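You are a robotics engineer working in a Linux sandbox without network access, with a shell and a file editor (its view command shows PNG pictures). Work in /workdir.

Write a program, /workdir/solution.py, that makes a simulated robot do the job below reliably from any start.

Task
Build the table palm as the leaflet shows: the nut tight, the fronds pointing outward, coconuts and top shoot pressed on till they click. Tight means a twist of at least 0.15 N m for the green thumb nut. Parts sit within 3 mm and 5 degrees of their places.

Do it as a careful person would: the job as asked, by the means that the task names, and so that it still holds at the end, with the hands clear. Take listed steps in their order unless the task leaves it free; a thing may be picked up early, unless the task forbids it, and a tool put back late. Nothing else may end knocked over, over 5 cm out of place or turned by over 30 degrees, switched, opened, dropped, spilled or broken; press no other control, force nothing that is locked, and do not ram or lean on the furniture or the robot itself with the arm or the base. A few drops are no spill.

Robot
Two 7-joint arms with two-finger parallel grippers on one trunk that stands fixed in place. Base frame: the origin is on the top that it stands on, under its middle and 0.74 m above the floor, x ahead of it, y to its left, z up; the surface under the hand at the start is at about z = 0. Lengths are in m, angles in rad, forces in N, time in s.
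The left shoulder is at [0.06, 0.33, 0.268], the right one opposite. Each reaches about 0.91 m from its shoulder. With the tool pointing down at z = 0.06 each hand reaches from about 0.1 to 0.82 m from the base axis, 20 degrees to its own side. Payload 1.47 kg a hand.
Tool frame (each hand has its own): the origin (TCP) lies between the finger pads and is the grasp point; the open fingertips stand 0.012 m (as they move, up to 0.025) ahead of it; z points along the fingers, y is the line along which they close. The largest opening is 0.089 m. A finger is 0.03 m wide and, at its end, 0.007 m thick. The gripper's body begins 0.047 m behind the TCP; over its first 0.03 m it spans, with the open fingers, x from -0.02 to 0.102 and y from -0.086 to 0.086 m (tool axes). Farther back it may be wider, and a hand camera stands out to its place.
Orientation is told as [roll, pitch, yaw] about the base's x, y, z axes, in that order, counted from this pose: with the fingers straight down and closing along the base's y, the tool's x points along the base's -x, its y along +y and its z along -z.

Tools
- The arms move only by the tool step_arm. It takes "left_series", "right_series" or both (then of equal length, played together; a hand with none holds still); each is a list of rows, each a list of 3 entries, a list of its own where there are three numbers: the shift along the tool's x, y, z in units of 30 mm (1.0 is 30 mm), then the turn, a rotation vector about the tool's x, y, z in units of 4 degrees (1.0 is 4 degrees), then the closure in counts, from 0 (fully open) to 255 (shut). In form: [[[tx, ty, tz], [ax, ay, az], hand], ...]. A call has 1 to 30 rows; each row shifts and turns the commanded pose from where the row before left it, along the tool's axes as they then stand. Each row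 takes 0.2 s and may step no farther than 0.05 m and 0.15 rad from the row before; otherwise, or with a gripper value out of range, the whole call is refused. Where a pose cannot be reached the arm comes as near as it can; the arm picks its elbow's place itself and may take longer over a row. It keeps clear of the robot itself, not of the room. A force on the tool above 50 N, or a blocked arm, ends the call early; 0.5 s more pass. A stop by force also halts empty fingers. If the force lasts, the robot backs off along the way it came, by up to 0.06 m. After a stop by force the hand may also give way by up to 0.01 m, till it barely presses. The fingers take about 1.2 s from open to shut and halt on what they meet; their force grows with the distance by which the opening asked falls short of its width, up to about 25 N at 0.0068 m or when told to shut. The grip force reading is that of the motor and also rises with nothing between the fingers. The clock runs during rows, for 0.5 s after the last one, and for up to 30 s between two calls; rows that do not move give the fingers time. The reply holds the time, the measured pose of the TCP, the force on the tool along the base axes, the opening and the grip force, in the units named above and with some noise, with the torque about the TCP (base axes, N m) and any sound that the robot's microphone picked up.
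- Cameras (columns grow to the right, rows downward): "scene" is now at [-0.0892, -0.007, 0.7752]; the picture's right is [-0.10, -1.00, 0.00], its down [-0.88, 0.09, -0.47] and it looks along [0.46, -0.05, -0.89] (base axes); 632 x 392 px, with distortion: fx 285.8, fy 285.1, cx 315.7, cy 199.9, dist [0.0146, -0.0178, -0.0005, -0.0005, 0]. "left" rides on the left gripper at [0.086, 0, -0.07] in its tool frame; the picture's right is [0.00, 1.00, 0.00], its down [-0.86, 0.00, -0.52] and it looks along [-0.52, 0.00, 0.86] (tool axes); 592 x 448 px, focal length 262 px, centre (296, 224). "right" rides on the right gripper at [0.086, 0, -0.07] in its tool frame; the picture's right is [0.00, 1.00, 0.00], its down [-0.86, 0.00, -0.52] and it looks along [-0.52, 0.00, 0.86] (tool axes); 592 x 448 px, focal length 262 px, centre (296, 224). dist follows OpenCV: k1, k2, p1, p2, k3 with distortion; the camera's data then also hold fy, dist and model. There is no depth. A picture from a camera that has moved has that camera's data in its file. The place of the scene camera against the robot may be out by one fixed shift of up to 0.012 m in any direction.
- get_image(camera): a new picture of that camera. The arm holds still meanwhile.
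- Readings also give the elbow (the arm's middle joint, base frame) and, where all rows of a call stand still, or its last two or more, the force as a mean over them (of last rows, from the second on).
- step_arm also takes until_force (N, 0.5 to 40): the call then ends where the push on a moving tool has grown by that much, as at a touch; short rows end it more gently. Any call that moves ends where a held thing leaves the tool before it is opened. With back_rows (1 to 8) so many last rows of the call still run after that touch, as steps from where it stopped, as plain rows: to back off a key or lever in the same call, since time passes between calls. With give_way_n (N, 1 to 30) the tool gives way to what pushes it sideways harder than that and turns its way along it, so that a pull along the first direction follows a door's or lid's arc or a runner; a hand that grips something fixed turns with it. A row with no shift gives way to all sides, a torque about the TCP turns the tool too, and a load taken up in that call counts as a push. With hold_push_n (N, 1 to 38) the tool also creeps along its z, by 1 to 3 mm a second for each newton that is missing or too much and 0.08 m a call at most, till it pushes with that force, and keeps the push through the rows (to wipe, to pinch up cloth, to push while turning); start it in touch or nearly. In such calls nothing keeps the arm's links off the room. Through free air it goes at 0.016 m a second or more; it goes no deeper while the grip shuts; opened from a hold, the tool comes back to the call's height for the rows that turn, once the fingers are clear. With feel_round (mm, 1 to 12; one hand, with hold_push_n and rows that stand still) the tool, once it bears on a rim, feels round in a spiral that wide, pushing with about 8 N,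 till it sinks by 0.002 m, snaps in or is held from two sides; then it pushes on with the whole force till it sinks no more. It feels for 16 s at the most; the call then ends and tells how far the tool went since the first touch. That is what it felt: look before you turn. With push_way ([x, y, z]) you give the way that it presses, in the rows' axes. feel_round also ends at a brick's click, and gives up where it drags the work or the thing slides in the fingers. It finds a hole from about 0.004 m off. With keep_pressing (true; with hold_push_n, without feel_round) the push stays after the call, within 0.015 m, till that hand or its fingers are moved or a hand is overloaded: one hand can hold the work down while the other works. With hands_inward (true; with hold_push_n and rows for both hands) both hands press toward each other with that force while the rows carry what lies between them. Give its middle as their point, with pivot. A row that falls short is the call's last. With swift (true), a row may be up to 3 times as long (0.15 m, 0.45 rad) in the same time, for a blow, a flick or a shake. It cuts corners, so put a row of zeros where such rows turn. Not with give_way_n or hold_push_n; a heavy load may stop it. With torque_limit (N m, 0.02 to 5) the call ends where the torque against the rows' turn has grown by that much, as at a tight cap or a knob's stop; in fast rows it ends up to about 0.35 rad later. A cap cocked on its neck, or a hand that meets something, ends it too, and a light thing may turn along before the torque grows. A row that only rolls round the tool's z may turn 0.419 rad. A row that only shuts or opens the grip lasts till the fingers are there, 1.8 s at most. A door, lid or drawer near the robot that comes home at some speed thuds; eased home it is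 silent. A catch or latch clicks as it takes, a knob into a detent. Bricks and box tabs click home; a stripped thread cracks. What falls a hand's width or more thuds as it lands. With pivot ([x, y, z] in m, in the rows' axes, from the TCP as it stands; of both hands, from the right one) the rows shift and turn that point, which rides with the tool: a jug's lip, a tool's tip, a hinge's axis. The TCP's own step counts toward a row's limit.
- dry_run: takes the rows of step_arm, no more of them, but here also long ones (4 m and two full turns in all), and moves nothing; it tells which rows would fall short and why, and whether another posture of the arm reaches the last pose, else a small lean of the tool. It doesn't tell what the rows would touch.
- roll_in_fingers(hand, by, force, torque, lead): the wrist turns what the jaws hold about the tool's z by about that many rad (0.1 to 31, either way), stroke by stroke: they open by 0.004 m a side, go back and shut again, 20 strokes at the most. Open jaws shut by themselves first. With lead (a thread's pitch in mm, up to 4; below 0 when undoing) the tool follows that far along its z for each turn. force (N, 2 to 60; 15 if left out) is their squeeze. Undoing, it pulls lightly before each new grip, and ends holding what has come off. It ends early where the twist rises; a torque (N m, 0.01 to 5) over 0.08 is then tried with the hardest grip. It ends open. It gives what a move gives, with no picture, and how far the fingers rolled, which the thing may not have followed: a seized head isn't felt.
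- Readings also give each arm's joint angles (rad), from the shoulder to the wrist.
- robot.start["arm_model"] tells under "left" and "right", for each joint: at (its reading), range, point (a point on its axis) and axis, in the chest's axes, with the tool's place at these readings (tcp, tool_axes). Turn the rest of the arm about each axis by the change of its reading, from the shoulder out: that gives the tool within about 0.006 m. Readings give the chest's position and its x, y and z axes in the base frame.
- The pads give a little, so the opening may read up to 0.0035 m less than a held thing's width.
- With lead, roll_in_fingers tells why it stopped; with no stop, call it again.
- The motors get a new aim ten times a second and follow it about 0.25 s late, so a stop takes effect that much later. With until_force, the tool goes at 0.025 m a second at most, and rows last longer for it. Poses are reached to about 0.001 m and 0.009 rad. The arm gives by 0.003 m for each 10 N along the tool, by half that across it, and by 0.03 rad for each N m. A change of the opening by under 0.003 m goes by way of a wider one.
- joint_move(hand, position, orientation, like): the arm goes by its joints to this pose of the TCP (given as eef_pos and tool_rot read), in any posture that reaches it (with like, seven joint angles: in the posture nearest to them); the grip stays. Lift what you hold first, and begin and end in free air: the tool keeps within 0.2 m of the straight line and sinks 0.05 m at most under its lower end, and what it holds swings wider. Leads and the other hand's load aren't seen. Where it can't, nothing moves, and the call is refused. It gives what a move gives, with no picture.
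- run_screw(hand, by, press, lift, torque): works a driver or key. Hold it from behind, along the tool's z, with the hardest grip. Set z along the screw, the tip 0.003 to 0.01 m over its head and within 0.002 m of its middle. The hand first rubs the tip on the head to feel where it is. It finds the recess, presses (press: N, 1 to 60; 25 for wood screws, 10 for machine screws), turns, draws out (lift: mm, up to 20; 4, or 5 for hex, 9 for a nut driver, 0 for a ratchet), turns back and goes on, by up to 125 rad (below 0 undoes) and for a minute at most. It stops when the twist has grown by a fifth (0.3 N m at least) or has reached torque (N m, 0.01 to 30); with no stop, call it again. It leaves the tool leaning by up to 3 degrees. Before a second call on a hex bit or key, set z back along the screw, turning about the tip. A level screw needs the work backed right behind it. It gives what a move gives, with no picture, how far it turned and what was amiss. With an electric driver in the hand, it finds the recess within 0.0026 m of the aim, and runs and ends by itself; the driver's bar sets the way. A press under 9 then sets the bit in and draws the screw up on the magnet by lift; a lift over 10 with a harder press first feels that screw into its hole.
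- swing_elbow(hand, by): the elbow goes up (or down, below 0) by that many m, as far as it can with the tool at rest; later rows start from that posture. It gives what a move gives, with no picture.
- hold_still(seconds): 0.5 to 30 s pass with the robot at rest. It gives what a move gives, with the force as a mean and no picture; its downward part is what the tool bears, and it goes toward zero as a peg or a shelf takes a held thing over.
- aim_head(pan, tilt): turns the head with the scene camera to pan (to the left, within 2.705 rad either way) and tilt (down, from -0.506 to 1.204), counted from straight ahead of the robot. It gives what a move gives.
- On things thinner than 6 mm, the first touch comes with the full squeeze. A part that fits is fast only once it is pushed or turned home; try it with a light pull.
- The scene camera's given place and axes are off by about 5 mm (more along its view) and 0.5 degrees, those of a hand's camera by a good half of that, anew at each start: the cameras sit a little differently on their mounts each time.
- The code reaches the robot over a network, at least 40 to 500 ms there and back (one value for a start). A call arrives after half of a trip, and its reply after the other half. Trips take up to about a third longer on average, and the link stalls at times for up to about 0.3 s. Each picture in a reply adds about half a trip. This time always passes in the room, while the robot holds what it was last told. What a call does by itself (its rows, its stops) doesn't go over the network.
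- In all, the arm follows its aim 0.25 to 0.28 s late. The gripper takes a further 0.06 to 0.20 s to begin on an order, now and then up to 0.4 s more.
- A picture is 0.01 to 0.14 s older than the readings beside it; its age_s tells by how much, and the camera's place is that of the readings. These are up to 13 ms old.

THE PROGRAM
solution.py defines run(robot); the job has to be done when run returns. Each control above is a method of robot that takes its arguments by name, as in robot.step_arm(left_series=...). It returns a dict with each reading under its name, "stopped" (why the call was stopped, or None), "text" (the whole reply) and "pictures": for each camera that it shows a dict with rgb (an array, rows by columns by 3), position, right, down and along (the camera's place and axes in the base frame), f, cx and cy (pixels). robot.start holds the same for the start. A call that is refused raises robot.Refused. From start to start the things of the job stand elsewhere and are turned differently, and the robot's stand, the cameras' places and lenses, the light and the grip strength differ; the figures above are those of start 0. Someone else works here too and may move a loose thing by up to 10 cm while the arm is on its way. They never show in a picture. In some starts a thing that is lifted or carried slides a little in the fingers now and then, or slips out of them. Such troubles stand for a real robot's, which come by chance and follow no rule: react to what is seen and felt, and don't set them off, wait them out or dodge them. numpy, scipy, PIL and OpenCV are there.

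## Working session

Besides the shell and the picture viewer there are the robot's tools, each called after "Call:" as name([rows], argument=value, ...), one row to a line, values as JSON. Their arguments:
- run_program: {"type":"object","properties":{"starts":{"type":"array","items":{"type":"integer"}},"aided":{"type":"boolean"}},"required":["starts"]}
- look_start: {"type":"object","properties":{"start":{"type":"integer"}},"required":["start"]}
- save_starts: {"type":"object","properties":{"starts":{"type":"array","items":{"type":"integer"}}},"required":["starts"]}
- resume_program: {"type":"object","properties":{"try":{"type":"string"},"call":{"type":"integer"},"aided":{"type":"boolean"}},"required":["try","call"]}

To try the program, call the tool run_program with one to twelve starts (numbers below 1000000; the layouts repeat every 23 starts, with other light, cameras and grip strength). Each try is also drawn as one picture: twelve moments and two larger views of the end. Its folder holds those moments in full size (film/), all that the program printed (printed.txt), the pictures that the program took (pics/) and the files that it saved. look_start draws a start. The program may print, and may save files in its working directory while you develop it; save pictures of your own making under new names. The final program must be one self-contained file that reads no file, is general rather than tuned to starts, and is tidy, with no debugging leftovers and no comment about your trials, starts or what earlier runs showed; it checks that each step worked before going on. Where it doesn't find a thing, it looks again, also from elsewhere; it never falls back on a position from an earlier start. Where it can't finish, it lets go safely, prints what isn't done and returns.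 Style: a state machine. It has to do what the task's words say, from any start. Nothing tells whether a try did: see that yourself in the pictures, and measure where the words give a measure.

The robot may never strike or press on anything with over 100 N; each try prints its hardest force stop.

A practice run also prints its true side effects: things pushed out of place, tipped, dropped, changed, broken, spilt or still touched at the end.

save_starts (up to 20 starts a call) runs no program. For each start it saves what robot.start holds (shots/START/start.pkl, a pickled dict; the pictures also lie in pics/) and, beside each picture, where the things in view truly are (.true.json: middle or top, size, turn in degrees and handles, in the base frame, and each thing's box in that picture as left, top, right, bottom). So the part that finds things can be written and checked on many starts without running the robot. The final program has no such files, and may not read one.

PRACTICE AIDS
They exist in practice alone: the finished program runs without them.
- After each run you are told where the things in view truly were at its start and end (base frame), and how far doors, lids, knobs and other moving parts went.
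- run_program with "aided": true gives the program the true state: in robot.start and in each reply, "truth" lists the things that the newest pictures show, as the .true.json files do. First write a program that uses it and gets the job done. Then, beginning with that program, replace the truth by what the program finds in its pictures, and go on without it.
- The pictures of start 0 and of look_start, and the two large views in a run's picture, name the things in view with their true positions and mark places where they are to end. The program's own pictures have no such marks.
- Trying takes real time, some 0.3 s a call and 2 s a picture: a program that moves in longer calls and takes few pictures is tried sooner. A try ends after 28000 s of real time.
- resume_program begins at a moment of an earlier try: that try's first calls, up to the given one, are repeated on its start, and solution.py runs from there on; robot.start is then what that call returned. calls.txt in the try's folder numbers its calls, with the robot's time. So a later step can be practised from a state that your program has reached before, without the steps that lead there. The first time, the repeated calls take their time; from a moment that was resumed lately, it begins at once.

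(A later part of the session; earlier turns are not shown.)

```bash
cd /workdir/dev && cat src/h_table.py src/k_hold.py src/l_palm.py
```

```text
@dataclass(eq=False)
class Part:
    """Its state is "loose", "held", "built" or, if it has turned out to be something else, "stranger"."""
    shape: Shape
    pose: np.ndarray
    state: str = "loose"
    score: float = 0.0
    confirmed: bool = False
    failures: list = field(default_factory=list)

    @property
    def middle(self):
        return carry(self.pose, self.shape.middle)

    @property
    def solids(self):
        return [carry(self.pose, solid) for solid in self.shape.solids]

    @property
    def footprint(self):
        mask = np.zeros(MAP_CELLS, np.uint8)
        for solid in self.solids:
            mark_footprint(mask, solid)
        return mask > 0


TRUNK_PLATE = grid((-0.12, 0.076), (-0.03, 0.03), (0.075, 0.115))
HAND_AXIS = np.array([(0, 0, 0), (0.09, 0, -0.08), (0, 0, -0.18), (0, 0, -0.3)])
OFF_OTHER_SHOULDER = np.array([0.12, 0.135, 0.165, 0.18])


class Table:
    """All that is known of the things on the table, and how the arms get about among them."""

    def __init__(self, arms):
        self.arms, self.parts = arms, []
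        self.clutter = np.zeros(MAP_CELLS, np.float32)
        self.top = np.zeros(MAP_CELLS, bool)
        self.feet = np.zeros(MAP_CELLS, np.float32)
        for arm in arms:
            self.feet[footprint(circle(0.064, 0, centre=arm.shoulder))] = 0.015
            self.feet[footprint(circle(0.05, 0, centre=arm.shoulder))] = 0.33
        self.feet[footprint(circle(0.052, 0))] = 0.075
        self.feet[footprint(grid((-0.1, 0.02), (-0.02, 0.02), (0,)))] = 0.8
        self.columns = np.maximum(self.feet, footprint(TRUNK_PLATE) * np.float32(TRUNK_PLATE[:, 2].max()))

    def other(self, arm):
        return self.arms[arm is self.arms[0]]

    def those(self, state, shape=None):
        return [part for part in self.parts if part.state == state and shape in (None, part.shape)]

    def lacking(self):
        """How many parts of each shape are not known to be anywhere."""
        known = [part.shape for part in self.parts if part.state != "stranger"]
        return {shape: count - known.count(shape) for shape, count in KIT.items() if known.count(shape) < count}

    def map_clutter(self, scans):
        """Maps what the scans show besides the known parts and the robot."""
        layers = np.array([scan.heights_apart_from(self.parts, [other for other in scans if other is not scan])
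                           for scan in scans])
        seen = np.isfinite(layers).any(0) & (widened(self.columns, 0.016) == 0)
        highest, usual = np.zeros((2,) + MAP_CELLS, np.float32)
        highest[seen], usual[seen] = np.nanmax(layers[:, seen], 0), np.nanmedian(layers[:, seen], 0)
        hidden = widened(np.uint8(sum((part.footprint for part in self.parts), np.zeros(MAP_CELLS)) > 0), 0.012) > 0
        self.clutter = np.maximum(tall_things(highest, ~seen), low_things(usual, ~seen, hidden)) * ~hidden
        if self.parts:
            self.top |= footprint(np.array([part.middle for part in self.parts]), 0.04)

    def admit(self, part):
        """Adds a part that may so far have been mapped as clutter."""
        self.parts.append(part)
        self.clutter[(widened(np.uint8(part.footprint), 0.012) > 0) & (self.clutter < 0.061)] = 0

    def relief(self, *left_out):
        tops = [(solid[:, 2].max(), solid) for part in self.parts if part not in left_out and part.state != "held"
                for solid in part.solids]
        heights = np.zeros(MAP_CELLS, np.float32)
        for top, corners in sorted(tops, key=first):
            mark_footprint(heights, corners, top)
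        return Relief(np.maximum(heights, self.clutter), self.columns)

    def judge(self, arm, poses, gap, relief):
        """A cost for each tool pose: infinite where it is out of reach or touches something."""
        costs = np.full(len(poses), np.inf)
        crowding = OFF_OTHER_SHOULDER - norm(carry(poses, HAND_AXIS)[..., :2] - self.other(arm).shoulder[:2])
        clear = np.nonzero((relief.hand_clearance(poses, gap) > 0.5 * MM) & (crowding.max(1) < 0.008))[0]
        if len(clear):
            joints, room = arm.postures(poses[clear])
            strain = 4 * np.maximum(0.45 - room, 0) + 100 * np.maximum(crowding[clear].max(1) + 0.025, 0)
            strain += 0.1 * np.abs(joints[:, 6]) + 0.3 * np.maximum(np.abs(joints[:, 4]) - 0.8, 0)
            costs[clear] = np.where((room > 0.03) & (relief.arm_clearance(arm, joints) > 0), strain, np.inf)
        return costs

    def route(self, arm, goal, relief, load=None):
        """Poses that lead up, over everything and straight down to goal, or None. `load`: held points, tool frame."""
        points = np.vstack(hand_points(round(arm.gap, 2)) + (() if load is None else (load,)))
        start, end = arm.polar(arm.aim, arm.joints[6]), arm.polar(goal, arm.postures(goal[None])[0][0, 6])
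        ways = [[end]]
        for radius in (0.42, 0.3):
            ways.append([np.r_[radius, start[1:4], 0, 0], np.r_[radius, end[1:4], 0, 0], end])
        awkward = []
        for way in ways:
            poses = np.array([arm.aim] + arm.sweep([start] + way))
            line = poses[:, 2, 3].copy()
            needed = line - relief.clearance(carry(poses, points), 0.016) + 0.016
            for _ in range(3):
                needed = ndimage.maximum_filter1d(needed, 3)
                floor = np.maximum(needed, line if load is None else min(line[0], line[-1]))
                poses[:, 2, 3] = np.minimum(np.maximum.accumulate(floor), np.maximum.accumulate(floor[::-1])[::-1])
                joints, room = arm.postures(poses)
                lacking = np.maximum(-relief.arm_clearance(arm, joints), 0)
                if lacking.max() < 2 * MM:
                    break
                needed = np.where(lacking > 0, poses[:, 2, 3] + lacking + 5 * MM, needed)
            if lacking.max() < 2 * MM and poses[:, 2, 3].max() < 0.55:
                path = [arm.aim]
                for pose in [*poses, goal]:
                    if norm(difference(pose, path[-1])) > 1e-4:
                        path += straight(path[-1], pose, 0.045 if load is None else 0.035, 0.14)
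                path = path[1:] or path
                if room.min() < -0.05:
                    awkward.append(path)
                elif arm.reaches(path):
                    return path
        return next(filter(arm.reaches, awkward), None)

    def perch(self, arm, pose):
        """The place high up, between the shoulder and a pose, where the arm can safely move by its joints."""
        _, bearing, _, twist, _, _ = arm.polar(pose)
        bearing = arm.outward * np.clip(arm.outward * bearing, -60 * DEG * self.other(arm).parked, 100 * DEG)
        return arm.from_polar(0.42, bearing, HIGH, np.clip(twist, -2.7, 2.7))

    def rise(self, arm, load=None):
        if arm.aim[2, 3] < HIGH - 0.03:
            upward = straight(arm.aim, frame([*arm.aim[:2, 3], HIGH], arm.aim[:3, :3]))
            arm.play(self.route(arm, self.perch(arm, arm.aim), self.relief(), load) or upward)
        if arm.pose[2, 3] < HIGH - 0.08:
            raise Setback("the hand can't rise")

    def park(self, arm):
        if not arm.parked:
            self.rise(arm)
            arm.swing_to(arm.parking)

    def way_to(self, arm, goal, relief, load=None, bearable_drift=-1):
        """A route to goal, for which an arm that is parked, has wandered far or finds none first swings round."""
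        path = None if arm.parked or arm.drift > 1.0 else self.route(arm, goal, relief, load)
        if path is None and (arm.parked or arm.drift > bearable_drift):
            self.rise(arm, load)
            arm.swing_to(self.perch(arm, goal))
            path = self.route(arm, goal, relief, load)
        return path

    def vantage_points(self, arm, target, radius, distance, tilts, relief):
        """Tool poses from which the arm's camera sees a thing, and their costs."""
        sight = (LENS @ arm.mount)[:3] @ np.array([[0, 0], [-0.22, 0], [0.975, 0], [0, 1]])
        options = list(itertools.product(np.arange(0, 360, 24) * DEG, np.array(tilts) * DEG,
                                         np.array([1, 1.25, 1.6, 2.1]) * distance))
        poses = np.array([tool_pose(target, yaw, tilt) @ shift(*-(sight @ (far, 1))) for yaw, tilt, far in options])
        costs = self.judge(arm, poses, arm.gap, relief) + [2.5 * (far / distance - 1) for _, _, far in options]
        eyes = carry(poses, LENS[:3, 3])
        costs[~relief.open_sight(eyes, target, radius) | (relief.hand_clearance(poses, arm.gap) < 0.015)] = np.inf
        return poses, costs

    def views_of(self, arm, target, radius, distance, apart, tilts=(-25, -5, 20, 42)):
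        """Yields pictures of a place, each from another side."""
        relief = self.relief()
        poses, costs = self.vantage_points(arm, target, radius, distance, tilts, relief)
        sights = carry(poses, LENS[:3, 3]) - target
        twists = np.array([arm.polar(pose)[3] for pose in poses])
        while np.isfinite(costs).any():
            best = np.argmin(costs + 0.35 * np.abs(twists - arm.polar(arm.aim, arm.joints[6])[3]))
            path = self.way_to(arm, poses[best], relief, bearable_drift=0.5)
            costs[best] = np.inf
            if path is not None:
                arm.play(path, settle=2)
                costs += 6 * np.maximum(1 - angle_between(sights, sights[best]) / apart, 0)
                yield arm.look()

    def overviews_of(self, arm, target):
        return self.views_of(arm, target, 0.03, 0.3, 45 * DEG, (10, 25, 45))

    def scans_of(self, arm, place):
        """Yields scans of the table round a place, each from another side."""
        for view in self.overviews_of(arm, np.r_[place[:2], 0.02]):
            station, views = arm.aim, [view]
            inward = turn(z=heading(arm.shoulder - station[:3, 3]))
            for step in ((0, 0.05, 0), (0.05, 0, 0)):
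                paths = (self.route(arm, shift(*carry(inward, step) * sign) @ station, self.relief()) for sign in (1, -1))
                path = next(filter(None, paths), None)
                if path:
                    arm.play(path, settle=2)
                    views.append(arm.look())
            if len(views) == 3:
                yield Scan(views)


SURVEYS = [[(0.28, -50, 10), (0.28, 10, 10), (0.28, 70, 10), (0.54, 45, 22), (0.54, 3, 22), (0.54, -38, 22)],
           [(0.25, -25, 0), (0.25, 40, 0), (0.25, 105, 0), (0.58, 75, 32), (0.58, 25, 32), (0.58, -18, 32)],
           [(0.4, -45, 20), (0.4, 25, 20), (0.4, 95, 20), (0.66, 55, 42), (0.66, 12, 42), (0.66, -30, 42)]]
SURVEY_HEIGHT = 0.38


def survey(arms, stations):
    """Both hands pass over the table, side by side, and scan it from each station (radius, bearing, tilt)."""
    scans = []
    for arm in arms:
        arm.closure = 255
    mirrored = [station for _, ring in itertools.groupby(stations, lambda station: station[0])
                for station in list(ring)[::-1]]
    for pair in zip(stations, mirrored):
        views = {arm: [] for arm in arms}
        for offset in ((0, 0), (0, 0.06), (0.06, 0)):
            paths = {}
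            for arm, (radius, bearing, tilt) in zip(arms, pair):
                bearing = arm.outward * bearing * DEG
                station = arm.from_polar(radius, bearing, SURVEY_HEIGHT, tilt=tilt * DEG)
                paths[arm] = arm.arc(shift(*turn(z=bearing)[:2, :2] @ offset) @ station)
            play_together(paths, settle=2)
            for arm in arms:
                views[arm].append(arm.look())
        scans += [Scan(trio) for trio in views.values() if norm(trio[0].eye - trio[2].eye) > 0.04]
    return scans


# ---------------------------------------------------------------- a part in the fingers, a part in its seat

IN_FINGERS = (0.003, 0.0007, 0.003, 0.02, 0.1, 0.02)
MISREAD_AT_MOST = np.array([0, 0, 4.5 * MM, 5 * DEG, 5 * DEG, 5 * DEG])
SLIDES = [np.array([x * MM, 0, z * MM, 0, tilt * DEG, 0]) for x, z, tilt in grid((-4, 0, 4), (-6, 0, 6), (-12, 0, 12))]
IN_SEAT = (0.002, 0.002, 0.003, 0.03, 0.03, 0.1)
WIDE_REACH = (8, 5, 3, 2, 1.5)
PRESENT = 0.15


def watch_hold(shape, hold, view):
    """Brings a hold up to date from a picture of the part in the fingers.

    One picture tells little of distance and tilt, so these are read against the first picture of the hold."""
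    known = view.tool @ inverse(hold.pose) @ shift(*hold.centre)
    sight, across = unit(known[:3, 3] - view.eye), view.tool[:3, 1]
    axes = np.c_[np.cross(across, sight), across, sight]
    to_base = np.kron(np.eye(2), axes)

    def moved(change):
        return nudged(known, to_base @ change) @ shift(*-hold.centre)

    def fitted(change):
        pose = refine(shape, moved(change), [view], IN_FINGERS, pivot=hold.centre, axes=axes)
        return merit(shape, pose, [view]), difference(pose @ shift(*hold.centre), known) @ to_base

    misread = np.zeros(6) if hold.misread is None else hold.misread
    unmoved = merit(shape, moved(misread), [view])
    score, change = fitted(misread)
    if 0 < unmoved and score < max(0.6 * hold.merit, 0.2):
        best = max((fitted(misread + slide) for slide in SLIDES), key=first)
        score, change = best if best[0] > max(score + 0.2, 0.75 * hold.merit) else (score, change)
    dev_show("hand %.2f/%.2f" % (score, unmoved), [view], Part(shape, moved(change)))  #D
    change = (change - misread) * (score > PRESENT and unmoved > 0)
    log("in hand %.2f/%.2f/%.2f" % (score, unmoved, hold.merit), (change * np.repeat([1000, 1 / DEG], 3)).round(1))  #D
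    if hold.misread is None:
        hold.misread, hold.merit = change * (np.abs(change) < MISREAD_AT_MOST), score
        change = change - hold.misread
    elif score < unmoved + 0.08 or (abs(change[0]) < 0.8 * MM and abs(change[4]) < 2 * DEG):
        change = np.clip(change, -0.8 * MM, 0.8 * MM) * (1, 1, 0, 0, 0, 0)
    hold.pose = inverse(moved(change)) @ view.tool


def sighting(part, views):
    """The pose in which the pictures show a part that should be in its seat, or None if they don't show it."""
    pose = refine(part.shape, part.pose, views, IN_SEAT, WIDE_REACH)
    score = merit(part.shape, pose, views)
    log("sighting %s %.2f" % (part.shape.name, score), (difference(pose @ shift(*part.shape.middle), part.pose @ shift(*part.shape.middle)) * np.repeat([1000, 1 / DEG], 3)).round(1))  #D
    dev_show("seat %.2f" % score, views, Part(part.shape, pose))  #D
    return pose if score > PRESENT else None


def in_place(part, pose):
    """Whether a sighted pose agrees with the part's seat. A part on the rod may have moved with the whole palm."""
    if pose is None:
        return False
    root = np.array([0, 0, 0.015])
    offset = (carry(pose, root) - carry(part.pose, root)) * ((0.4, 0.4, 1) if part.shape in STACKED else 1)
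    askew = spin(inverse(part.pose) @ pose) * (1, 1, part.shape is FROND)
    return norm(offset) < 4 * MM and norm(askew) < 8 * DEG


# ---------------------------------------------------------------- the palm

BASE_TOP = 23.8 * MM
STACKED = {**dict.fromkeys(RINGS, 16 * MM), COLLAR: 30 * MM, CROWN: 26 * MM, NUT: 20 * MM}
PLUGGED = {COCONUT: 6.5 * MM, FROND: 12.2 * MM, SHOOT: 6.5 * MM}
CLICKING = (COCONUT, SHOOT)
LEAD, TIGHT = 1.25 * MM, 0.15
DROOP = shift(z=6 * MM) @ turn(y=3.5 * DEG) @ shift(z=-6 * MM)


def shape_due(table):
    return next((shape for shape, count in KIT.items() if len(table.those("built", shape)) < count), None)


def keystone(table):
    """The highest disc of the palm, which shows where the palm stands."""
    discs = [part for part in table.those("built") if part.shape in (BASE, *RINGS, COLLAR, CROWN)]
    return max(discs or table.those("loose", BASE), key=lambda part: part.pose[2, 3])


def move_palm(table, way):
    for part in table.those("built"):
        part.pose = shift(*way[:2]) @ part.pose


def free_seats(table, shape):
    """The poses in which a part of this shape can be built in next."""
    spins = [turn(z=angle * DEG) for angle in range(0, 360, 15)]
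    if shape is COCONUT:
        mouths = [table.those("built", COLLAR)[0].pose @ shift(*socket) @ spun for socket in SOCKETS for spun in spins]
    elif shape is FROND:
        mouths = [table.those("built", CROWN)[0].pose @ shift(*slot) @ turn(z=heading(slot)) for slot in SLOTS]
    else:
        height = BASE_TOP + sum(STACKED.get(part.shape, 0) for part in table.those("built"))
        mouths = [shift(*table.those("built", BASE)[0].pose[:2, 3], height) @ spun for spun in spins]
    seats = [mouth @ shift(z=-PLUGGED.get(shape, 0)) for mouth in mouths]
    return [seat for seat in seats if all(norm(seat[:3, 3] - part.pose[:3, 3]) > 0.01 for part in table.those("built", shape))]


def entry_height(shape, seat):
    """How far over its seat a part first meets the palm."""
    return PLUGGED.get(shape, ROD_TOP - seat[2, 3])


def covered_by(table, seat):
    """The loose parts that no hand could take any more with a frond in this seat."""
    frond = Part(FROND, seat, "built")
    near = [part for part in table.those("loose")
            if norm(part.middle[:2] - frond.middle[:2]) < 0.2 and Planner(table, part).can_take()]
    table.parts.append(frond)
    covered = {part for part in near if not Planner(table, part).can_take()}
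    table.parts.remove(frond)
    return covered


def pressing_pose(table, part):
    """An arm and the pose in which its shut fingertips rest on top of a part."""
    top = carry(part.pose, (0, 0, part.shape.corners[:, 2].max()))
    poses = np.array([tool_pose(top, yaw * DEG, tilt * DEG) @ shift(z=-fingertip(SHUT))
                      for yaw in range(0, 360, 15) for tilt in (0, -10, 10)])
    built = table.those("built")
    points, relief = points_of([other for other in built if other is not part]), table.relief(*built)
    awkward = [0.8 * (5 - hand_distance(shift(z=-4 * MM) @ pose, SHUT, points) / MM) + 60 * (1 + pose[2, 2]) for pose in poses]
    options = [(cost, arm, pose) for arm in table.arms
               for cost, pose in zip(table.judge(arm, poses, SHUT, relief) + awkward, poses) if np.isfinite(cost)]
    if not options:
        raise Setback("no way to press it")
    return min(options, key=first)[1:]


def twist_range(table, arm):
    """How far either way the hand can twist about the upright line that it stands on."""
    place = arm.polar(arm.aim, arm.joints[6])
    twists = np.linspace(-2.9, 2.9, 59)
    poses = np.array([arm.from_polar(*place[:3], twist) for twist in twists])
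    stretches, _ = ndimage.label(np.isfinite(table.judge(arm, poses, 0.035, table.relief(*table.those("built")))))
    nearest = np.argmin(np.abs(twists - place[3]) + 10 * (stretches == 0))
    return twists[stretches == stretches[nearest]][[0, -1]]
```

Call:
run_program(starts=[123,137,116,133,134,136])

```text
start 123: the program ran to its end; ended at 1505 s after 956 calls; force stops 0; side effects: none; picture: runs/022_start123/film.png
truly, at the start (base frame, m): large trunk ring middle [0.489, -0.391, 0.008], turned 138.0 degrees; large trunk ring middle [0.137, -0.073, 0.008], turned -104.0 degrees; medium trunk ring middle [0.293, -0.179, 0.008], turned 91.0 degrees; medium trunk ring middle [0.205, -0.279, 0.008], turned -140.0 degrees; small trunk ring middle [0.406, -0.471, 0.008], turned -67.0 degrees; small trunk ring middle [0.114, -0.161, 0.008], turned -39.0 degrees; coconut collar middle [0.309, -0.416, 0.015], turned -100.0 degrees; palm frond middle [0.164, 0.192, 0.029], turned 87.0 degrees; palm frond middle [0.016, 0.121, 0.016], turned 5.0 degrees; palm frond middle [0.271, 0.185, 0.024], turned -80.0 degrees; palm frond middle [-0.023, 0.193, 0.016], turned 9.0 degrees; palm frond middle [0.205, 0.03, 0.016], turned -169.0 degrees; palm frond middle [0.413, 0.18, 0.029], turned 87.0 degrees; small coconut middle [0.352, -0.264, 0.014], turned 170.0 degrees; small coconut middle [0.37, 0.068, 0.014], turned -60.0 degrees; small coconut middle [0.017, -0.171, 0.014], turned 124.0 degrees
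truly, at the end (base frame, m): large trunk ring middle [0.27, -0.08, 0.048], turned -148.0 degrees; large trunk ring middle [0.27, -0.081, 0.032], turned -90.0 degrees; medium trunk ring middle [0.27, -0.081, 0.064], turned 120.0 degrees; medium trunk ring middle [0.27, -0.081, 0.08], turned 135.0 degrees; coconut collar middle [0.271, -0.08, 0.135], turned -28.0 degrees; palm crown middle [0.27, -0.08, 0.163], turned 114.0 degrees; palm frond middle [0.349, -0.088, 0.173], turned -6.0 degrees; palm frond middle [0.316, -0.015, 0.173], turned 54.0 degrees; palm frond middle [0.303, -0.152, 0.173], turned -66.0 degrees; palm frond middle [0.191, -0.072, 0.173], turned 174.0 degrees; palm frond middle [0.225, -0.145, 0.173], turned -126.0 degrees; palm frond middle [0.238, -0.007, 0.173], turned 114.0 degrees; green thumb nut middle [0.27, -0.08, 0.186], turned 8.0 degrees; top shoot middle [0.27, -0.08, 0.211], turned 0.0 degrees; cracker pack middle [0.195, -0.705, 0.015], turned -4.0 degrees; marshmallow tub middle [0.315, -0.705, 0.018], turned -90.0 degrees
The palm is built.

start 137: the program ran to its end; ended at 3093 s after 2110 calls; force stops 0; side effects: none; picture: runs/022_start137/film.png
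truly, at the start (base frame, m): large trunk ring middle [0.556, -0.344, 0.008], turned -82.0 degrees; large trunk ring middle [0.166, -0.259, 0.008], turned 65.0 degrees; medium trunk ring middle [0.113, 0.035, 0.008], turned 34.0 degrees; medium trunk ring middle [0.384, -0.346, 0.008], turned 167.0 degrees; small trunk ring middle [0.148, -0.038, 0.008], turned -136.0 degrees; small trunk ring middle [0.258, -0.246, 0.008], turned 109.0 degrees; coconut collar middle [0.279, -0.335, 0.015], turned -65.0 degrees; palm crown middle [0.168, -0.393, 0.013], turned -170.0 degrees; palm frond middle [0.061, 0.155, 0.016], turned -97.0 degrees; palm frond middle [0.24, 0.238, 0.029], turned 92.0 degrees; palm frond middle [0.29, 0.239, 0.029], turned 92.0 degrees; palm frond middle [0.442, 0.291, 0.022], turned 54.0 degrees; palm frond middle [0.389, 0.242, 0.029], turned 92.0 degrees; palm frond middle [0.337, 0.094, 0.016], turned -166.0 degrees; small coconut middle [0.274, -0.157, 0.014], turned -161.0 degrees; small coconut middle [0.387, -0.228, 0.014], turned 147.0 degrees
truly, at the end (base frame, m): large trunk ring middle [0.319, -0.03, 0.032], turned -30.0 degrees; large trunk ring middle [0.319, -0.03, 0.048], turned 45.0 degrees; medium trunk ring middle [0.319, -0.03, 0.064], turned 29.0 degrees; medium trunk ring middle [0.32, -0.031, 0.08], turned -149.0 degrees; small trunk ring middle [0.32, -0.03, 0.096], turned -150.0 degrees; coconut collar middle [0.32, -0.03, 0.135], turned -60.0 degrees; palm crown middle [0.32, -0.03, 0.163], turned -91.0 degrees; palm frond middle [0.251, 0.01, 0.173], turned 149.0 degrees; palm frond middle [0.389, 0.009, 0.173], turned 29.0 degrees; palm frond middle [0.286, 0.24, 0.029], turned 91.0 degrees; palm frond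 middle [0.388, -0.071, 0.173], turned -31.0 degrees; palm frond middle [0.319, -0.11, 0.173], turned -91.0 degrees; palm frond middle [0.32, 0.049, 0.173], turned 89.0 degrees; small coconut middle [0.343, -0.043, 0.135], turned -31.0 degrees; green thumb nut middle [0.32, -0.03, 0.186], turned 4.0 degrees; top shoot middle [0.22, -0.118, 0.022], turned 48.0 degrees
Not done: 1 frond not built in, 1 top shoot not built in. Troubles: ['take: the grip failed']

start 116: the program ran to its end; ended at 1298 s after 736 calls; force stops 0; side effects: none; picture: runs/022_start116/film.png
truly, at the start (base frame, m): large trunk ring middle [0.549, -0.245, 0.008], turned -159.0 degrees; large trunk ring middle [0.064, -0.143, 0.008], turned -33.0 degrees; medium trunk ring middle [0.417, 0.135, 0.008], turned -147.0 degrees; medium trunk ring middle [0.222, -0.138, 0.008], turned 147.0 degrees; small trunk ring middle [0.443, 0.047, 0.008], turned 30.0 degrees; small trunk ring middle [0.265, -0.244, 0.008], turned -41.0 degrees; coconut collar middle [0.43, -0.37, 0.015], turned -21.0 degrees; palm crown middle [0.265, -0.414, 0.013], turned -6.0 degrees; palm frond middle [0.362, 0.37, 0.016], turned -20.0 degrees; palm frond middle [0.134, 0.136, 0.016], turned -148.0 degrees; palm frond middle [0.181, -0.049, 0.016], turned 10.0 degrees; palm frond middle [0.393, 0.296, 0.016], turned 5.0 degrees; palm frond middle [0.306, 0.164, 0.024], turned 109.0 degrees; palm frond middle [0.572, 0.333, 0.016], turned -155.0 degrees; small coconut middle [0.626, -0.231, 0.014], turned 79.0 degrees; small coconut middle [0.374, -0.124, 0.014], turned 20.0 degrees
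truly, at the end (base frame, m): large trunk ring middle [0.319, 0.019, 0.032], turned -45.0 degrees; large trunk ring middle [0.319, 0.02, 0.048], turned 92.0 degrees; medium trunk ring middle [0.319, 0.02, 0.064], turned -119.0 degrees; medium trunk ring middle [0.319, 0.02, 0.08], turned 166.0 degrees; small trunk ring middle [0.319, 0.02, 0.096], turned -15.0 degrees; coconut collar middle [0.319, 0.02, 0.135], turned 45.0 degrees; palm crown middle [0.319, 0.02, 0.163], turned 15.0 degrees; palm frond middle [0.396, 0.041, 0.173], turned 15.0 degrees; palm frond middle [0.298, -0.056, 0.173], turned -105.0 degrees; palm frond middle [0.374, -0.036, 0.173], turned -45.0 degrees; palm frond middle [0.242, 0.0, 0.173], turned -165.0 degrees; palm frond middle [0.34, 0.097, 0.173], turned 75.0 degrees; palm frond middle [0.263, 0.077, 0.173], turned 135.0 degrees; green thumb nut middle [0.319, 0.02, 0.186], turned 164.0 degrees; top shoot middle [0.319, 0.02, 0.211], turned 135.0 degrees; white treat box right front ear middle [0.209, -0.756, 0.002], turned to -0.0 degrees (shut 90.0, open 0.0)
truly, parts that move: white treat box right front ear turns from 90 (shut) to 0 (open) degrees: -0 at the start, -0 to -0 on the way, -0 at the end
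The palm is built.

start 133: the program ran to its end; ended at 937 s after 653 calls; force stops 0; side effects: none; picture: runs/022_start133/film.png
truly, at the start (base frame, m): large trunk ring middle [0.464, -0.435, 0.008], turned 163.0 degrees; large trunk ring middle [0.293, -0.16, 0.008], turned 104.0 degrees; medium trunk ring middle [0.154, -0.132, 0.008], turned -74.0 degrees; medium trunk ring middle [0.576, -0.345, 0.008], turned 134.0 degrees; small trunk ring middle [0.192, -0.015, 0.008], turned -78.0 degrees; small trunk ring middle [0.273, -0.231, 0.008], turned -164.0 degrees; coconut collar middle [0.362, -0.372, 0.015], turned -180.0 degrees; palm crown middle [0.181, -0.359, 0.013], turned -11.0 degrees; palm frond middle [0.105, 0.211, 0.016], turned -33.0 degrees; palm frond middle [0.112, 0.071, 0.016], turned 63.0 degrees; palm frond middle [0.26, 0.1, 0.016], turned 48.0 degrees; palm frond middle [0.261, 0.296, 0.016], turned -166.0 degrees; palm frond middle [0.414, 0.237, 0.029], turned 90.0 degrees; palm frond middle [0.464, 0.237, 0.029], turned 90.0 degrees; small coconut middle [0.463, -0.073, 0.014], turned -174.0 degrees; small coconut middle [0.087, -0.102, 0.014], turned 92.0 degrees
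truly, at the end (base frame, m): large trunk ring middle [0.32, -0.03, 0.048], turned -151.0 degrees; large trunk ring middle [0.32, -0.03, 0.032], turned 106.0 degrees; medium trunk ring middle [0.32, -0.03, 0.064], turned -89.0 degrees; medium trunk ring middle [0.32, -0.03, 0.08], turned -146.0 degrees; coconut collar middle [0.321, -0.03, 0.134], turned -153.0 degrees; palm crown middle [0.181, -0.359, 0.013], turned -11.0 degrees; palm frond middle [0.105, 0.211, 0.016], turned -33.0 degrees; palm frond middle [0.112, 0.071, 0.016], turned 63.0 degrees; palm frond middle [0.26, 0.1, 0.016], turned 48.0 degrees; palm frond middle [0.261, 0.296, 0.016], turned -166.0 degrees; palm frond middle [0.414, 0.237, 0.029], turned 90.0 degrees; palm frond middle [0.464, 0.237, 0.029], turned 90.0 degrees; small coconut middle [0.221, -0.248, 0.014], turned -100.0 degrees; small coconut middle [0.087, -0.102, 0.014], turned 92.0 degrees; small coconut middle [0.322, -0.308, 0.014], turned -76.0 degrees; green thumb nut middle [0.419, 0.07, 0.01], turned -159.0 degrees
Not done: 3 coconut not built in, 1 crown not built in, 1 nut not built in, 6 frond not built in, 1 top shoot not built in, nut not tight. Troubles: ["finish: the hand can't rise", "finish: the hand can't rise", "finish: the hand can't rise"]

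start 134: the program ran to its end; ended at 950 s after 508 calls; force stops 0; side effects: none; picture: runs/022_start134/film.png
truly, at the start (base frame, m): large trunk ring middle [0.43, 0.397, 0.008], turned -32.0 degrees; large trunk ring middle [0.198, 0.138, 0.008], turned -47.0 degrees; medium trunk ring middle [0.29, 0.323, 0.008], turned -81.0 degrees; medium trunk ring middle [0.188, 0.345, 0.008], turned -5.0 degrees; small trunk ring middle [0.102, 0.543, 0.008], turned -135.0 degrees; small trunk ring middle [0.213, 0.222, 0.008], turned -51.0 degrees; coconut collar middle [0.377, 0.175, 0.015], turned -151.0 degrees; palm crown middle [0.089, 0.15, 0.013], turned -61.0 degrees; palm frond middle [0.273, 0.807, 0.016], turned -151.0 degrees; palm frond middle [0.024, 0.649, 0.016], turned -174.0 degrees; palm frond middle [0.437, 0.503, 0.016], turned 74.0 degrees; palm frond middle [0.383, 0.838, 0.016], turned -68.0 degrees; palm frond middle [0.552, 0.771, 0.016], turned -22.0 degrees; palm frond middle [0.328, 0.604, 0.016], turned -156.0 degrees; small coconut middle [0.453, 0.603, 0.014], turned -48.0 degrees; small coconut middle [0.414, 0.04, 0.014], turned -80.0 degrees
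truly, at the end (base frame, m): large trunk ring middle [0.32, 0.47, 0.032], turned 119.0 degrees; large trunk ring middle [0.32, 0.469, 0.048], turned 45.0 degrees; palm crown middle [0.32, 0.47, 0.162], turned 46.0 degrees; palm frond middle [0.024, 0.649, 0.016], turned -174.0 degrees; palm frond middle [0.437, 0.503, 0.016], turned 74.0 degrees; palm frond middle [0.383, 0.838, 0.016], turned -68.0 degrees; palm frond middle [0.552, 0.771, 0.016], turned -22.0 degrees; palm frond middle [0.328, 0.604, 0.016], turned -156.0 degrees; green thumb nut middle [0.214, 0.473, 0.01], turned -52.0 degrees; top shoot middle [0.174, 0.284, 0.022], turned -154.0 degrees; white treat box right lid wing middle [0.219, -0.668, 0.002], turned to 0.0 degrees (shut 90.0, open 0.0); white treat box lid flap middle [0.325, -0.776, 0.002], turned to 0.0 degrees (shut 90.0, open 0.0); frond holder middle [0.335, 0.685, 0.009], turned 0.0 degrees; white treat box lid middle [0.325, -0.665, 0.002], turned to 0.0 degrees (shut 90.0, open 0.0)
truly, parts that move: white treat box left lid wing turns from 90 (shut) to 0 (open) degrees: 0 at the start, 0 to 0 on the way, 0 at the end; white treat box right lid wing turns from 90 (shut) to 0 (open) degrees: 0 at the start, 0 to 0 on the way, 0 at the end; white treat box lid flap turns from 90 (shut) to 0 (open) degrees: 0 at the start, 0 to 0 on the way, 0 at the end; white treat box lid turns from 90 (shut) to 0 (open) degrees: 0 at the start, 0 to 0 on the way, 0 at the end
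Not done: 1 nut not built in, 6 frond not built in, 1 top shoot not built in, nut not tight. Troubles: ['plan: no way to take the nut', 'plan: no way to take the nut', 'plan: no way to take the nut']

start 136: the program ran to its end; ended at 635 s after 536 calls; force stops 0; side effects: none; picture: runs/022_start136/film.png
truly, at the start (base frame, m): large trunk ring middle [0.522, -0.066, 0.008], turned -57.0 degrees; large trunk ring middle [0.092, 0.013, 0.008], turned 73.0 degrees; medium trunk ring middle [0.326, 0.089, 0.008], turned -171.0 degrees; medium trunk ring middle [0.168, 0.294, 0.008], turned -80.0 degrees; small trunk ring middle [0.203, 0.003, 0.008], turned 15.0 degrees; small trunk ring middle [0.152, 0.096, 0.008], turned 21.0 degrees; coconut collar middle [0.366, -0.173, 0.015], turned 32.0 degrees; palm crown middle [0.111, -0.141, 0.013], turned -163.0 degrees; palm frond middle [0.309, 0.352, 0.016], turned 36.0 degrees; palm frond middle [0.31, 0.483, 0.029], turned 90.0 degrees; palm frond middle [0.36, 0.483, 0.029], turned 90.0 degrees; palm frond middle [0.433, 0.577, 0.016], turned -91.0 degrees; small coconut middle [0.09, 0.148, 0.014], turned 44.0 degrees; small coconut middle [0.212, -0.107, 0.014], turned 61.0 degrees; small coconut middle [0.254, 0.008, 0.014], turned 12.0 degrees; top shoot middle [0.271, -0.078, 0.022], turned -47.0 degrees
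truly, at the end (base frame, m): large trunk ring middle [0.27, 0.219, 0.032], turned 44.0 degrees; large trunk ring middle [0.27, 0.219, 0.048], turned 77.0 degrees; medium trunk ring middle [0.27, 0.22, 0.064], turned -173.0 degrees; medium trunk ring middle [0.168, 0.294, 0.008], turned -80.0 degrees; small trunk ring middle [0.203, 0.003, 0.008], turned 15.0 degrees; small trunk ring middle [0.152, 0.096, 0.008], turned 21.0 degrees; coconut collar middle [0.366, -0.173, 0.015], turned 32.0 degrees; palm crown middle [0.111, -0.141, 0.013], turned -163.0 degrees; palm frond middle [0.138, 0.561, 0.016], turned 66.0 degrees; palm frond middle [0.217, 0.439, 0.016], turned -90.0 degrees; palm frond middle [0.309, 0.352, 0.016], turned 36.0 degrees; palm frond middle [0.31, 0.483, 0.029], turned 90.0 degrees; palm frond middle [0.36, 0.483, 0.029], turned 90.0 degrees; palm frond middle [0.433, 0.577, 0.016], turned -91.0 degrees; small coconut middle [0.09, 0.148, 0.014], turned 44.0 degrees; small coconut middle [0.212, -0.107, 0.014], turned 61.0 degrees
Not done: 1 medium ring not built in, 2 small ring not built in, 1 collar not built in, 3 coconut not built in, 1 crown not built in, 1 nut not built in, 6 frond not built in, 1 top shoot not built in, nut not tight. Troubles: ['take: no way there', 'take: no way there', 'take: no way there']
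```

```bash
cd /workdir/dev; cp -r src src_022; cat lg.sh; for s in 123 137 116 133 134 136; do echo "=== $s"; grep -c . ../runs/022_start$s/log.txt; grep TROUBLE ../runs/022_start$s/log.txt | sort | uniq -c; grep '^==' ../runs/022_start$s/log.txt | sed -n '1p;$p'; done
```

```text
#!/bin/bash
# lg.sh run_start from to : compact log lines
sed -n "$2,$3p" /workdir/runs/$1*/log.txt | sed -E -e 's/ step_arm//' -e 's/ cpu [0-9]+ [0-9:]+//' -e 's/stopped in row ([0-9]+) \((left|right) hand\):/STOP\1/' -e 's/the force on the tool changed by as much.?/force/' -e "s/'until_force'/uf/" -e 's/, / /g' -e 's/  +/ /g' | cut -c1-${4:-190}
=== 123
1241
     11 !! TROUBLE Refused('it found no way there; nothing moved')
      2 !! TROUBLE Setback('no way there')
      2 !! TROUBLE Setback('stopped on the way')
== wake   call 0 cpu 0 15:05:46
== finish top shoot  call 942 cpu 100 15:31:37
=== 137
1485
      1 !! TROUBLE Setback('the grip failed')
== wake   call 0 cpu 0 15:05:20
== finish frond  call 2110 cpu 266 16:01:38
=== 116
961
== wake   call 0 cpu 0 15:05:24
== finish top shoot  call 733 cpu 87 15:27:33
=== 133
845
     12 !! TROUBLE Setback("the hand can't rise")
      4 !! TROUBLE Setback('the part did not go in')
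== wake   call 0 cpu 0 15:05:44
== finish coconut  call 649 cpu 60 15:26:01
=== 134
653
     13 !! TROUBLE Setback('no way to take the nut')
== wake   call 0 cpu 0 15:05:23
== finish nut  call 505 cpu 160 15:22:38
=== 136
427
     13 !! TROUBLE Setback('no way there')
      1 !! TROUBLE Setback('stopped on the way')
== wake   call 0 cpu 0 15:05:18
== finish medium ring  call 535 cpu 68 15:16:47
```

```bash
cd /workdir/dev; cat src/j_plan.py
```

```text
# ---------------------------------------------------------------- ways to hold a part

@dataclass(eq=False)
class Grip:
    """Where the fingers close on a shape (mm, degrees): about `centre`, along the y axis as turned by `axes`.

    The fingertips go `depth` past the centre but stay above `floor`; `slides` move them along the tool's x.
    As they close, the fingers may right the part by one of the `rolls`."""
    centre: tuple
    width: float
    floor: float
    tilts: tuple
    slides: tuple = (0,)
    spin_step: float = 15
    depth: float = 6
    mounts: bool = True
    cost: float = 0.0
    axes: np.ndarray = field(default_factory=turn)
    rolls: tuple = (0,)


def carrying(centre, width, spin_step=30, slides=(0,), **more):
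    """A grip from any side that serves to move or turn a part, but not to mount it."""
    return Grip(centre, width, 1.8, tuple(range(-180, 180, 15)), slides, spin_step, mounts=False, **more)


LEANING = tuple(range(-30, 61, 10))
GRIPS = {
    **{ring: [Grip((0, 0, 11.4), width, 1.8, (-27, -31, -35, -37, 54), (-9, 3, 6), 30), carrying((0, 0, 11.4), width)]
       for ring, width in zip(RINGS, (50.2, 42.2, 34.8))},
    COLLAR: [Grip((0, 0, 20), 21.6, 11, (0, -12, 12, -24, 24, -34, 45), (-7, 0, 7), depth=8),
             carrying((0, 0, 20), 21.6), carrying((0, 0, 4), 69.6, depth=4)],
    CROWN: [Grip((0, 0, 21), 28, 15.8, (0, -10, 10, -22, 22, -34, 34), (-9, -4, 0, 4, 9)),
            carrying((0, 0, 7), 84.8, cost=2)],
    NUT: [Grip((0, 0, 13), 25.2, 3, (0,), depth=7), carrying((0, 0, 13), 25.2, depth=4)],
    COCONUT: [Grip((0, 0, 16), 20.4, 9.5, LEANING, (-7, 0, 7)), carrying((0, 0, 16), 20.4, 15)],
    SHOOT: [Grip((0, 0, 30), 19, 9, LEANING, (-7, 0, 7), 60, 10), carrying((0, 0, 8), 13.6, 15, (-9, 0, 9)),
            carrying((0, 0, 34), 19, 60, (-9, 0, 9))],
    FROND: [Grip((-1, 0, 31), 5.8, 0, (-32, 32), (-10, 10), 180, 3),
            Grip((0, 0, 23), 9.2, 14.5, (-10, 0, 10), (0,), 180, 7, cost=2),
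            carrying((0, 0, 16), 5.8, 180, (-9, 0, 9), depth=5, rolls=(0, -22, 22)),
            carrying((53, 0, 44.2), 8, 180, axes=turn(y=5 * DEG) @ turn(x=-90 * DEG), cost=0.3),
            carrying((53, 0, 42), 31.4, 180, cost=1.5)]}
UNSEEN_BULK = {FROND: [np.vstack([grid((x,), (-width, width), heights) for x, width, heights in (
    (0, 0.1, (28, 31)), (10, 2.9, (31, 33.5)), (18, 5.3, (34, 38)), (34, 10.2, (40, 43)))]) * MM]}


@dataclass(eq=False)
class Hold:
    """A pose of the tool in a part's frame. Holds of one family differ only by the part's symmetry."""
    grip: Grip
    pose: np.ndarray
    cost: float
    family: tuple
    opening: float = 0.0
    misread: np.ndarray = None
    merit: float = 0.0
    failures: int = 0

    @property
    def width(self):
        return self.grip.width * MM

    @property
    def centre(self):
        return np.multiply(self.grip.centre, MM)

    def agrees_with(self, gap):
        return max(self.width - 7 * MM, 2 * MM) < gap < self.width + 6.5 * MM


def holds(grip, lying=None):
    """The ways to apply a grip, the fingertips as deep as its floor and the table under a part `lying` so allow."""
    found, width = [], grip.width * MM
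    corners = grid((-0.0155, 0.0155), (-width / 2 - 0.007, width / 2 + 0.007), (0,))
    origin = shift(*np.multiply(grip.centre, MM)) @ grip.axes
    for spun, tilt in itertools.product(np.arange(0, 360, grip.spin_step), grip.tilts):
        centred = origin @ tool_pose((0, 0, 0), spun * DEG, tilt * DEG)
        limits, awkward = [(centred, grip.floor * MM)] if centred[2, 2] < -0.3 else [], 0.0
        if lying is not None:
            world = lying @ centred
            if world[2, 2] > -0.4 or abs(world[2, 1]) > 0.45:
                continue
            limits.append((world, 1.8 * MM))
            awkward = 1.2 * (1 + world[2, 2]) + 3 * abs(world[2, 1])
        for slide in grip.slides:
            ends = corners - (slide * MM, 0, 0)
            depth = min([grip.depth * MM] + [(carry(pose, ends)[:, 2].min() - floor) / -pose[2, 2] for pose, floor in limits])
            if depth > 1.4 * MM:
                cost = grip.cost + 0.25 * (grip.depth - depth / MM) + 0.03 * abs(slide) + awkward
                family = (grip.centre, grip.mounts, tilt, slide, spun if grip.spin_step == 180 else 0)
                found.append(Hold(grip, centred @ shift(-slide * MM, 0, depth - fingertip(width)), cost, family))
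    return found


@lru_cache(maxsize=None)
def shape_points(shape):
    return skin(shape.solids + UNSEEN_BULK.get(shape, []), 2.5 * MM)


def points_of(parts):
    return np.vstack([np.zeros((0, 3))] + [carry(part.pose, shape_points(part.shape)) for part in parts])


def hand_distance(tool, gap, points, way=(0, 0, 0), enough=5 * MM):
    """About how near the hand comes to these points, at this pose and while it moves straight from it by `way`."""
    local = np.float32(tool[:3, :3].T) @ np.float32(points - tool[:3, 3]).T
    nearest = enough
    for solid in hand_solids(round(gap, 4)):
        swept = np.vstack([solid, solid + way @ tool[:3, :3]])
        near = local
        for axis, low, high in zip(range(3), swept.min(0) - enough, swept.max(0) + enough):
            near = near[:, (near[axis] > low) & (near[axis] < high)]
        if near.size:
            faces = ConvexHull(swept).equations
            nearest = min(nearest, (faces[:, :3] @ near + faces[:, 3:]).max(0).min())
        if nearest < 0:
            break
    return nearest


def fits(shape, hold):
    """Whether the fingers reach the gripped faces without meeting the rest of the part."""
    return hand_distance(hold.pose, hold.width + 1.2 * MM, shape_points(shape)) > 0


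def hands_agree(giving, taking):
    """Whether two hands can hold a part together, and each draw straight back from it."""
    if angle_between(giving.pose[:3, 2], taking.pose[:3, 2]) < 55 * DEG:
        return False
    for moving, resting in ((taking, giving), (giving, taking)):
        points = carry(resting.pose, np.vstack(hand_points(round(resting.width, 3))))
        for gap in (moving.width, min(moving.width + WIDE, OPEN)):
            if hand_distance(moving.pose, gap, points, -STAND_OFF * moving.pose[:3, 2]) < 3.5 * MM:
                return False
    return True


# ---------------------------------------------------------------- planning a part's way to its seat

WIDE, NARROW, STAND_OFF, FAR_OFF = 14 * MM, 7 * MM, 40 * MM, 110 * MM
MOST_CHANGES = 3


def way_up(tool):
    """The steepest way up on which the pads slide along what lies between them."""
    return unit(UP - tool[2, 1] * tool[:3, 1])


@dataclass(eq=False)
class Step:
    """Take, put down, hand over or mount: by which arm and hold, where the part is then, and what follows."""
    kind: str
    cost: float
    arm: Arm
    hold: Hold
    pose: np.ndarray
    then: "Step" = None
    way_out: np.ndarray = None

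    @property
    def tool(self):
        return self.pose @ self.hold.pose

    @property
    def length(self):
        return 1 + (self.then.length if self.then else 0)

    def followed_by(self, step):
        self.then, self.cost = step, self.cost + step.cost
        return self

    def likeness(self, other):
        same_turn = norm(spin(self.tool @ inverse(other.tool))) < 30 * DEG
        return ((self.arm is other.arm) * (0.4 + 1.5 * same_turn) + 0.4 * (self.hold.grip is other.hold.grip)
                + 0.8 * (self.hold.family == other.hold.family))


def cheapest(steps):
    return min(filter(None, steps), key=lambda step: step.cost, default=None)


def first_found(steps):
    return next(filter(None, steps), None)


class Planner:
    """Finds the steps that bring a part to one of these seats or, with no seats, to a free place on the table."""

    def __init__(self, table, part, seats=()):
        self.table, self.part, self.shape, self.seats = table, part, part.shape, np.array(seats)
        self.others = [other for other in table.parts if other is not part]
        self.built = [other for other in self.others if other.state == "built"]
        self.ground = Relief(table.clutter, table.feet)
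        self.loose, self.all = table.relief(part, *self.built), table.relief(part)
        self.known = {}

    def first_step(self):
        return first_found(self.take(self.part.pose, changes) for changes in range(MOST_CHANGES + 1))

    def next_step(self, arm, hold):
        return first_found(self.onward(arm, hold, changes) for changes in range(MOST_CHANGES + 1))

    def can_take(self):
        return any(self.takes(self.part.pose))

    def remembered(self, key, work, *arguments):
            self.known[key] = work(*arguments)

    def burdened(self, step):
        """The step, made dearer by its likeness to those that have failed."""
        step.cost += sum(step.likeness(failed) for failed in self.part.failures)
        return step

    def surroundings(self, pose):
        points = np.vstack([points_of(self.others), skin([TRUNK_PLATE], 0.005)])
        return points[norm(points[:, :2] - pose[:2, 3]) < 0.3]

    def clear_way(self, step, lying):
        """Finds the opening and the way by which the hand gets to the part `lying` so, and out with it."""
        tool, hold, own = step.tool, step.hold, carry(lying, shape_points(self.shape))
        near = self.remembered(lying.tobytes(), self.surroundings, lying)
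        gaps = [min(hold.width + play, OPEN) for play in (WIDE, NARROW)]
        ways = STAND_OFF * way_up(tool), -0.05 * tool[:3, 2], -0.11 * tool[:3, 2]
        for (narrow, gap), (number, way) in itertools.product(enumerate(gaps), enumerate(ways)):
            passed = np.array([shift(*share * way) @ tool for share in np.linspace(0, 1, 5)])
            if (self.ground.hand_clearance(passed, gap).min() > 0
                    and (own[:, 2].min() > 0.04 or self.all.clearance(own + way, 0) > 0)
                    and self.all.hand_clearance(passed[-1:], gap)[0] > 0
                    and hand_distance(tool, gap, own, way) > 1 * MM and hand_distance(tool, gap, near, way) > 1.2 * MM
                    and np.isfinite(self.table.judge(step.arm, passed[-1:], gap, self.all)[0])):
                hold.opening, step.way_out, step.cost = gap, way, step.cost + 0.8 * narrow + 0.5 * number
                return True
        return False

    def takes(self, lying, mounting_only=False):
        """Yields the ways to take the part `lying` so: the best of each family and arm, best first."""
        options = []
        for grip in GRIPS[self.shape]:
            for roll in grip.rolls if grip.mounts or not mounting_only else ():
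                centre = shift(*np.multiply(grip.centre, MM))
                pose = lying @ centre @ turn(x=roll * DEG) @ inverse(centre)
                applied = [hold for hold in holds(grip, pose) if fits(self.shape, hold)]
                for arm in self.table.arms if applied else ():
                    tools = pose @ np.array([hold.pose for hold in applied])
                    costs = self.table.judge(arm, tools, applied[0].width + NARROW, self.ground) + 0.1 * abs(roll)
                    options += [self.burdened(Step("take", cost + hold.cost, arm, copy.copy(hold), pose))
                                for cost, hold in zip(costs, applied) if np.isfinite(cost)]
        served = set()
        for step in sorted(options, key=lambda option: option.cost):
            if (step.arm, step.hold.family) not in served and self.clear_way(step, lying):
                served.add((step.arm, step.hold.family))
                yield step

    def take(self, pose, changes):
        """The best take from which the part gets there with so many changes of hold."""
        best, successes = None, 0
        for step in self.takes(pose, len(self.seats) and not changes):
            if best and (step.cost > best.cost + 1 or successes > (2 if changes else 12)):
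                break
            onward = self.remembered((step.arm, step.hold.family, changes), self.onward, step.arm, step.hold, changes)
            if onward:
                best, successes = cheapest([best, step.followed_by(onward)]), successes + 1
        return best

    def onward(self, arm, hold, changes):
        if not len(self.seats):
            return self.put_down(arm, hold)
        if not changes:
            return self.mount(arm, hold) if hold.grip.mounts else None
        return cheapest([self.put_down(arm, hold, changes), self.hand_over(arm, hold, changes)])

    def mount(self, arm, hold):
        tools = self.seats @ hold.pose
        above = shift(z=ROD_TOP + 0.03 - min(self.seats[0][2, 3], 0.17))
        costs = self.table.judge(arm, tools, hold.width + NARROW, self.loose)
        costs = (costs + self.table.judge(arm, above @ tools, hold.width, self.loose)) / 2 + 1.5 * (1 + tools[:, 2, 2])
        if self.shape is FROND:
            leaves = carry(self.seats, FROND.middle)
            costs += sum(3 * np.maximum(1 - norm(leaves[:, :2] - other.middle[:2]) / 0.16, 0)
                         for other in self.others if other.state == "loose")
        points = self.remembered("built", points_of, self.built)
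        steps = [self.burdened(Step("mount", cost, arm, hold, seat)) for cost, seat in zip(costs, self.seats)
                 if np.isfinite(cost)]
        for step in sorted(steps, key=lambda option: option.cost):
            room = hand_distance(step.tool, hold.width, points, 0.03 * UP)
            if room > 0:
                room = min(room, hand_distance(step.tool, hold.width + NARROW, points, 0.03 * UP))
            if room > (1.4 * MM if hold.misread is None else 0):
                step.cost += 0.4 * max(4 - room / MM, 0)
                return step
        return None

    def free_spots(self):
        """Clear places on the table, near the palm but not under its fronds."""
        blocked = (np.maximum(self.all.heights, self.all.columns) > 0) | ~self.table.top
        room = ndimage.distance_transform_edt(~blocked) * CELL - self.shape.radius
        spots = MAP_CORNER + (np.argwhere(room[::5, ::5] > 0.012) * 5 + 0.5) * CELL
        distances = norm(spots - self.built[0].pose[:2, 3])
        costs = np.abs(distances - 0.27) * np.where(distances < 0.27, 8, 2) + 30 * np.maximum(0.06 - room[cells(spots)], 0)
        chosen = []
        for spot in spots[np.argsort(costs)]:
            if len(chosen) < 6 and all(norm(spot - other) > 0.1 for other in chosen):
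                chosen.append(spot)
        return chosen

    def put_down(self, arm, hold, changes=0):
        """Where to put the part down so that it can be taken better; with no `changes`, just anywhere."""
        hand = carry(hold.pose, np.vstack(hand_solids(round(hold.width + NARROW, 4))))
        symmetry = self.shape.period or 15 * DEG
        for rest in self.shape.rests:
            downs = [carry(turn(z=angle), unit(np.array(rest, float))) for angle in np.arange(0, 6.28, symmetry)]
            down = max(downs, key=lambda down: down @ hold.pose[:3, 2] - 3 * abs(down @ hold.pose[:3, 1]))
            lie = self.shape.resting(down)
            if (rest is IN_RACK or down @ hold.pose[:3, 2] < 0.4 or abs(down @ hold.pose[:3, 1]) > 0.45
                    or carry(lie, hand)[:, 2].min() < 0.8 * MM):
                continue
            for order, spot in enumerate(self.remembered("spots", self.free_spots)):
                poses = np.array([shift(*spot) @ turn(z=yaw * DEG) @ lie for yaw in range(0, 360, 20)])
                costs = self.table.judge(arm, poses @ hold.pose, hold.width + NARROW, self.all) + 0.2 * order
                for index in np.argsort(costs)[:min(3, np.isfinite(costs).sum())]:
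                    step = Step("put down", costs[index] + 1, arm, hold, poses[index])
                    if not changes:
                        return step
                    again = self.remembered((step.pose.tobytes(), changes), self.take, step.pose, changes - 1)
                    if again:
                        return step.followed_by(again)
                if np.isfinite(costs).any():
                    break
        return None

    def hand_over(self, arm, hold, changes):
        if self.shape is COCONUT:
            return None
        other, steps = self.table.other(arm), []
        for taking in self.remembered("in the air", self.holds_in_the_air):
            if len(steps) < 3 and (taking.grip.mounts or changes > 1) and hands_agree(hold, taking):
                onward = self.remembered((other, taking.family, changes - 1), self.onward, other, taking, changes - 1)
                meeting = onward and self.meeting(arm, hold, taking)
                if meeting:
                    steps.append(self.burdened(meeting.followed_by(onward)))
        return cheapest(steps)

    def holds_in_the_air(self):
        found = []
        for hold in sorted((hold for grip in GRIPS[self.shape] for hold in holds(grip)), key=lambda hold: hold.cost):
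            hold.opening = min(hold.width + WIDE, OPEN)
            if fits(self.shape, hold) and hand_distance(hold.pose, hold.opening, shape_points(self.shape),
                                                        -STAND_OFF * hold.pose[:3, 2]) > 1.5 * MM:
                found.append(hold)
        return found

    def meeting(self, arm, giving, taking):
        """Where in the air one arm best holds the part for the other."""
        other, one, two = self.table.other(arm), giving.pose[:3, 2], taking.pose[:3, 2]
        across = unit(one - two)
        between = unit(one + two) if norm(one + two) > 0.1 else unit(np.cross(across, giving.pose[:3, 1] + 0.01))
        level = frame(axes=Rotation.align_vectors([(0, -arm.outward, 0), (0, 0, -1)], [across, between])[0].as_matrix())
        poses = np.array([shift(*place) @ turn(z=yaw * DEG) @ turn(x=lean * DEG) @ turn(y=swing * DEG) @ level
                          @ shift(*-self.shape.middle)
                          for place in grid((0.3, 0.4, 0.5), (0,), (0.25, 0.36))
                          for yaw in (-30, 0, 30) for lean in (-20, 0, 20) for swing in range(-90, 91, 30)])
        costs = np.zeros(len(poses))
        for back, (hand, hold) in itertools.product((0, FAR_OFF), ((arm, giving), (other, taking))):
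            left = np.isfinite(costs)
            if not left.any():
                return None
            tools = poses[left] @ hold.pose @ shift(z=-back)
            costs[left] += self.table.judge(hand, tools, OPEN, self.all) / 2 + 1.5 * np.maximum(tools[:, 2, 2] + 0.4, 0)
            costs[left] += np.where(self.all.hand_clearance(tools, OPEN) < 0.04, np.inf, 0)
        best = costs.argmin()
        if np.isinf(costs[best]):
            return None
        step = Step("hand over", costs[best] + 2 + taking.cost, other, copy.copy(taking), poses[best])
        step.way_out = -STAND_OFF * step.tool[:3, 2]
        return step
```

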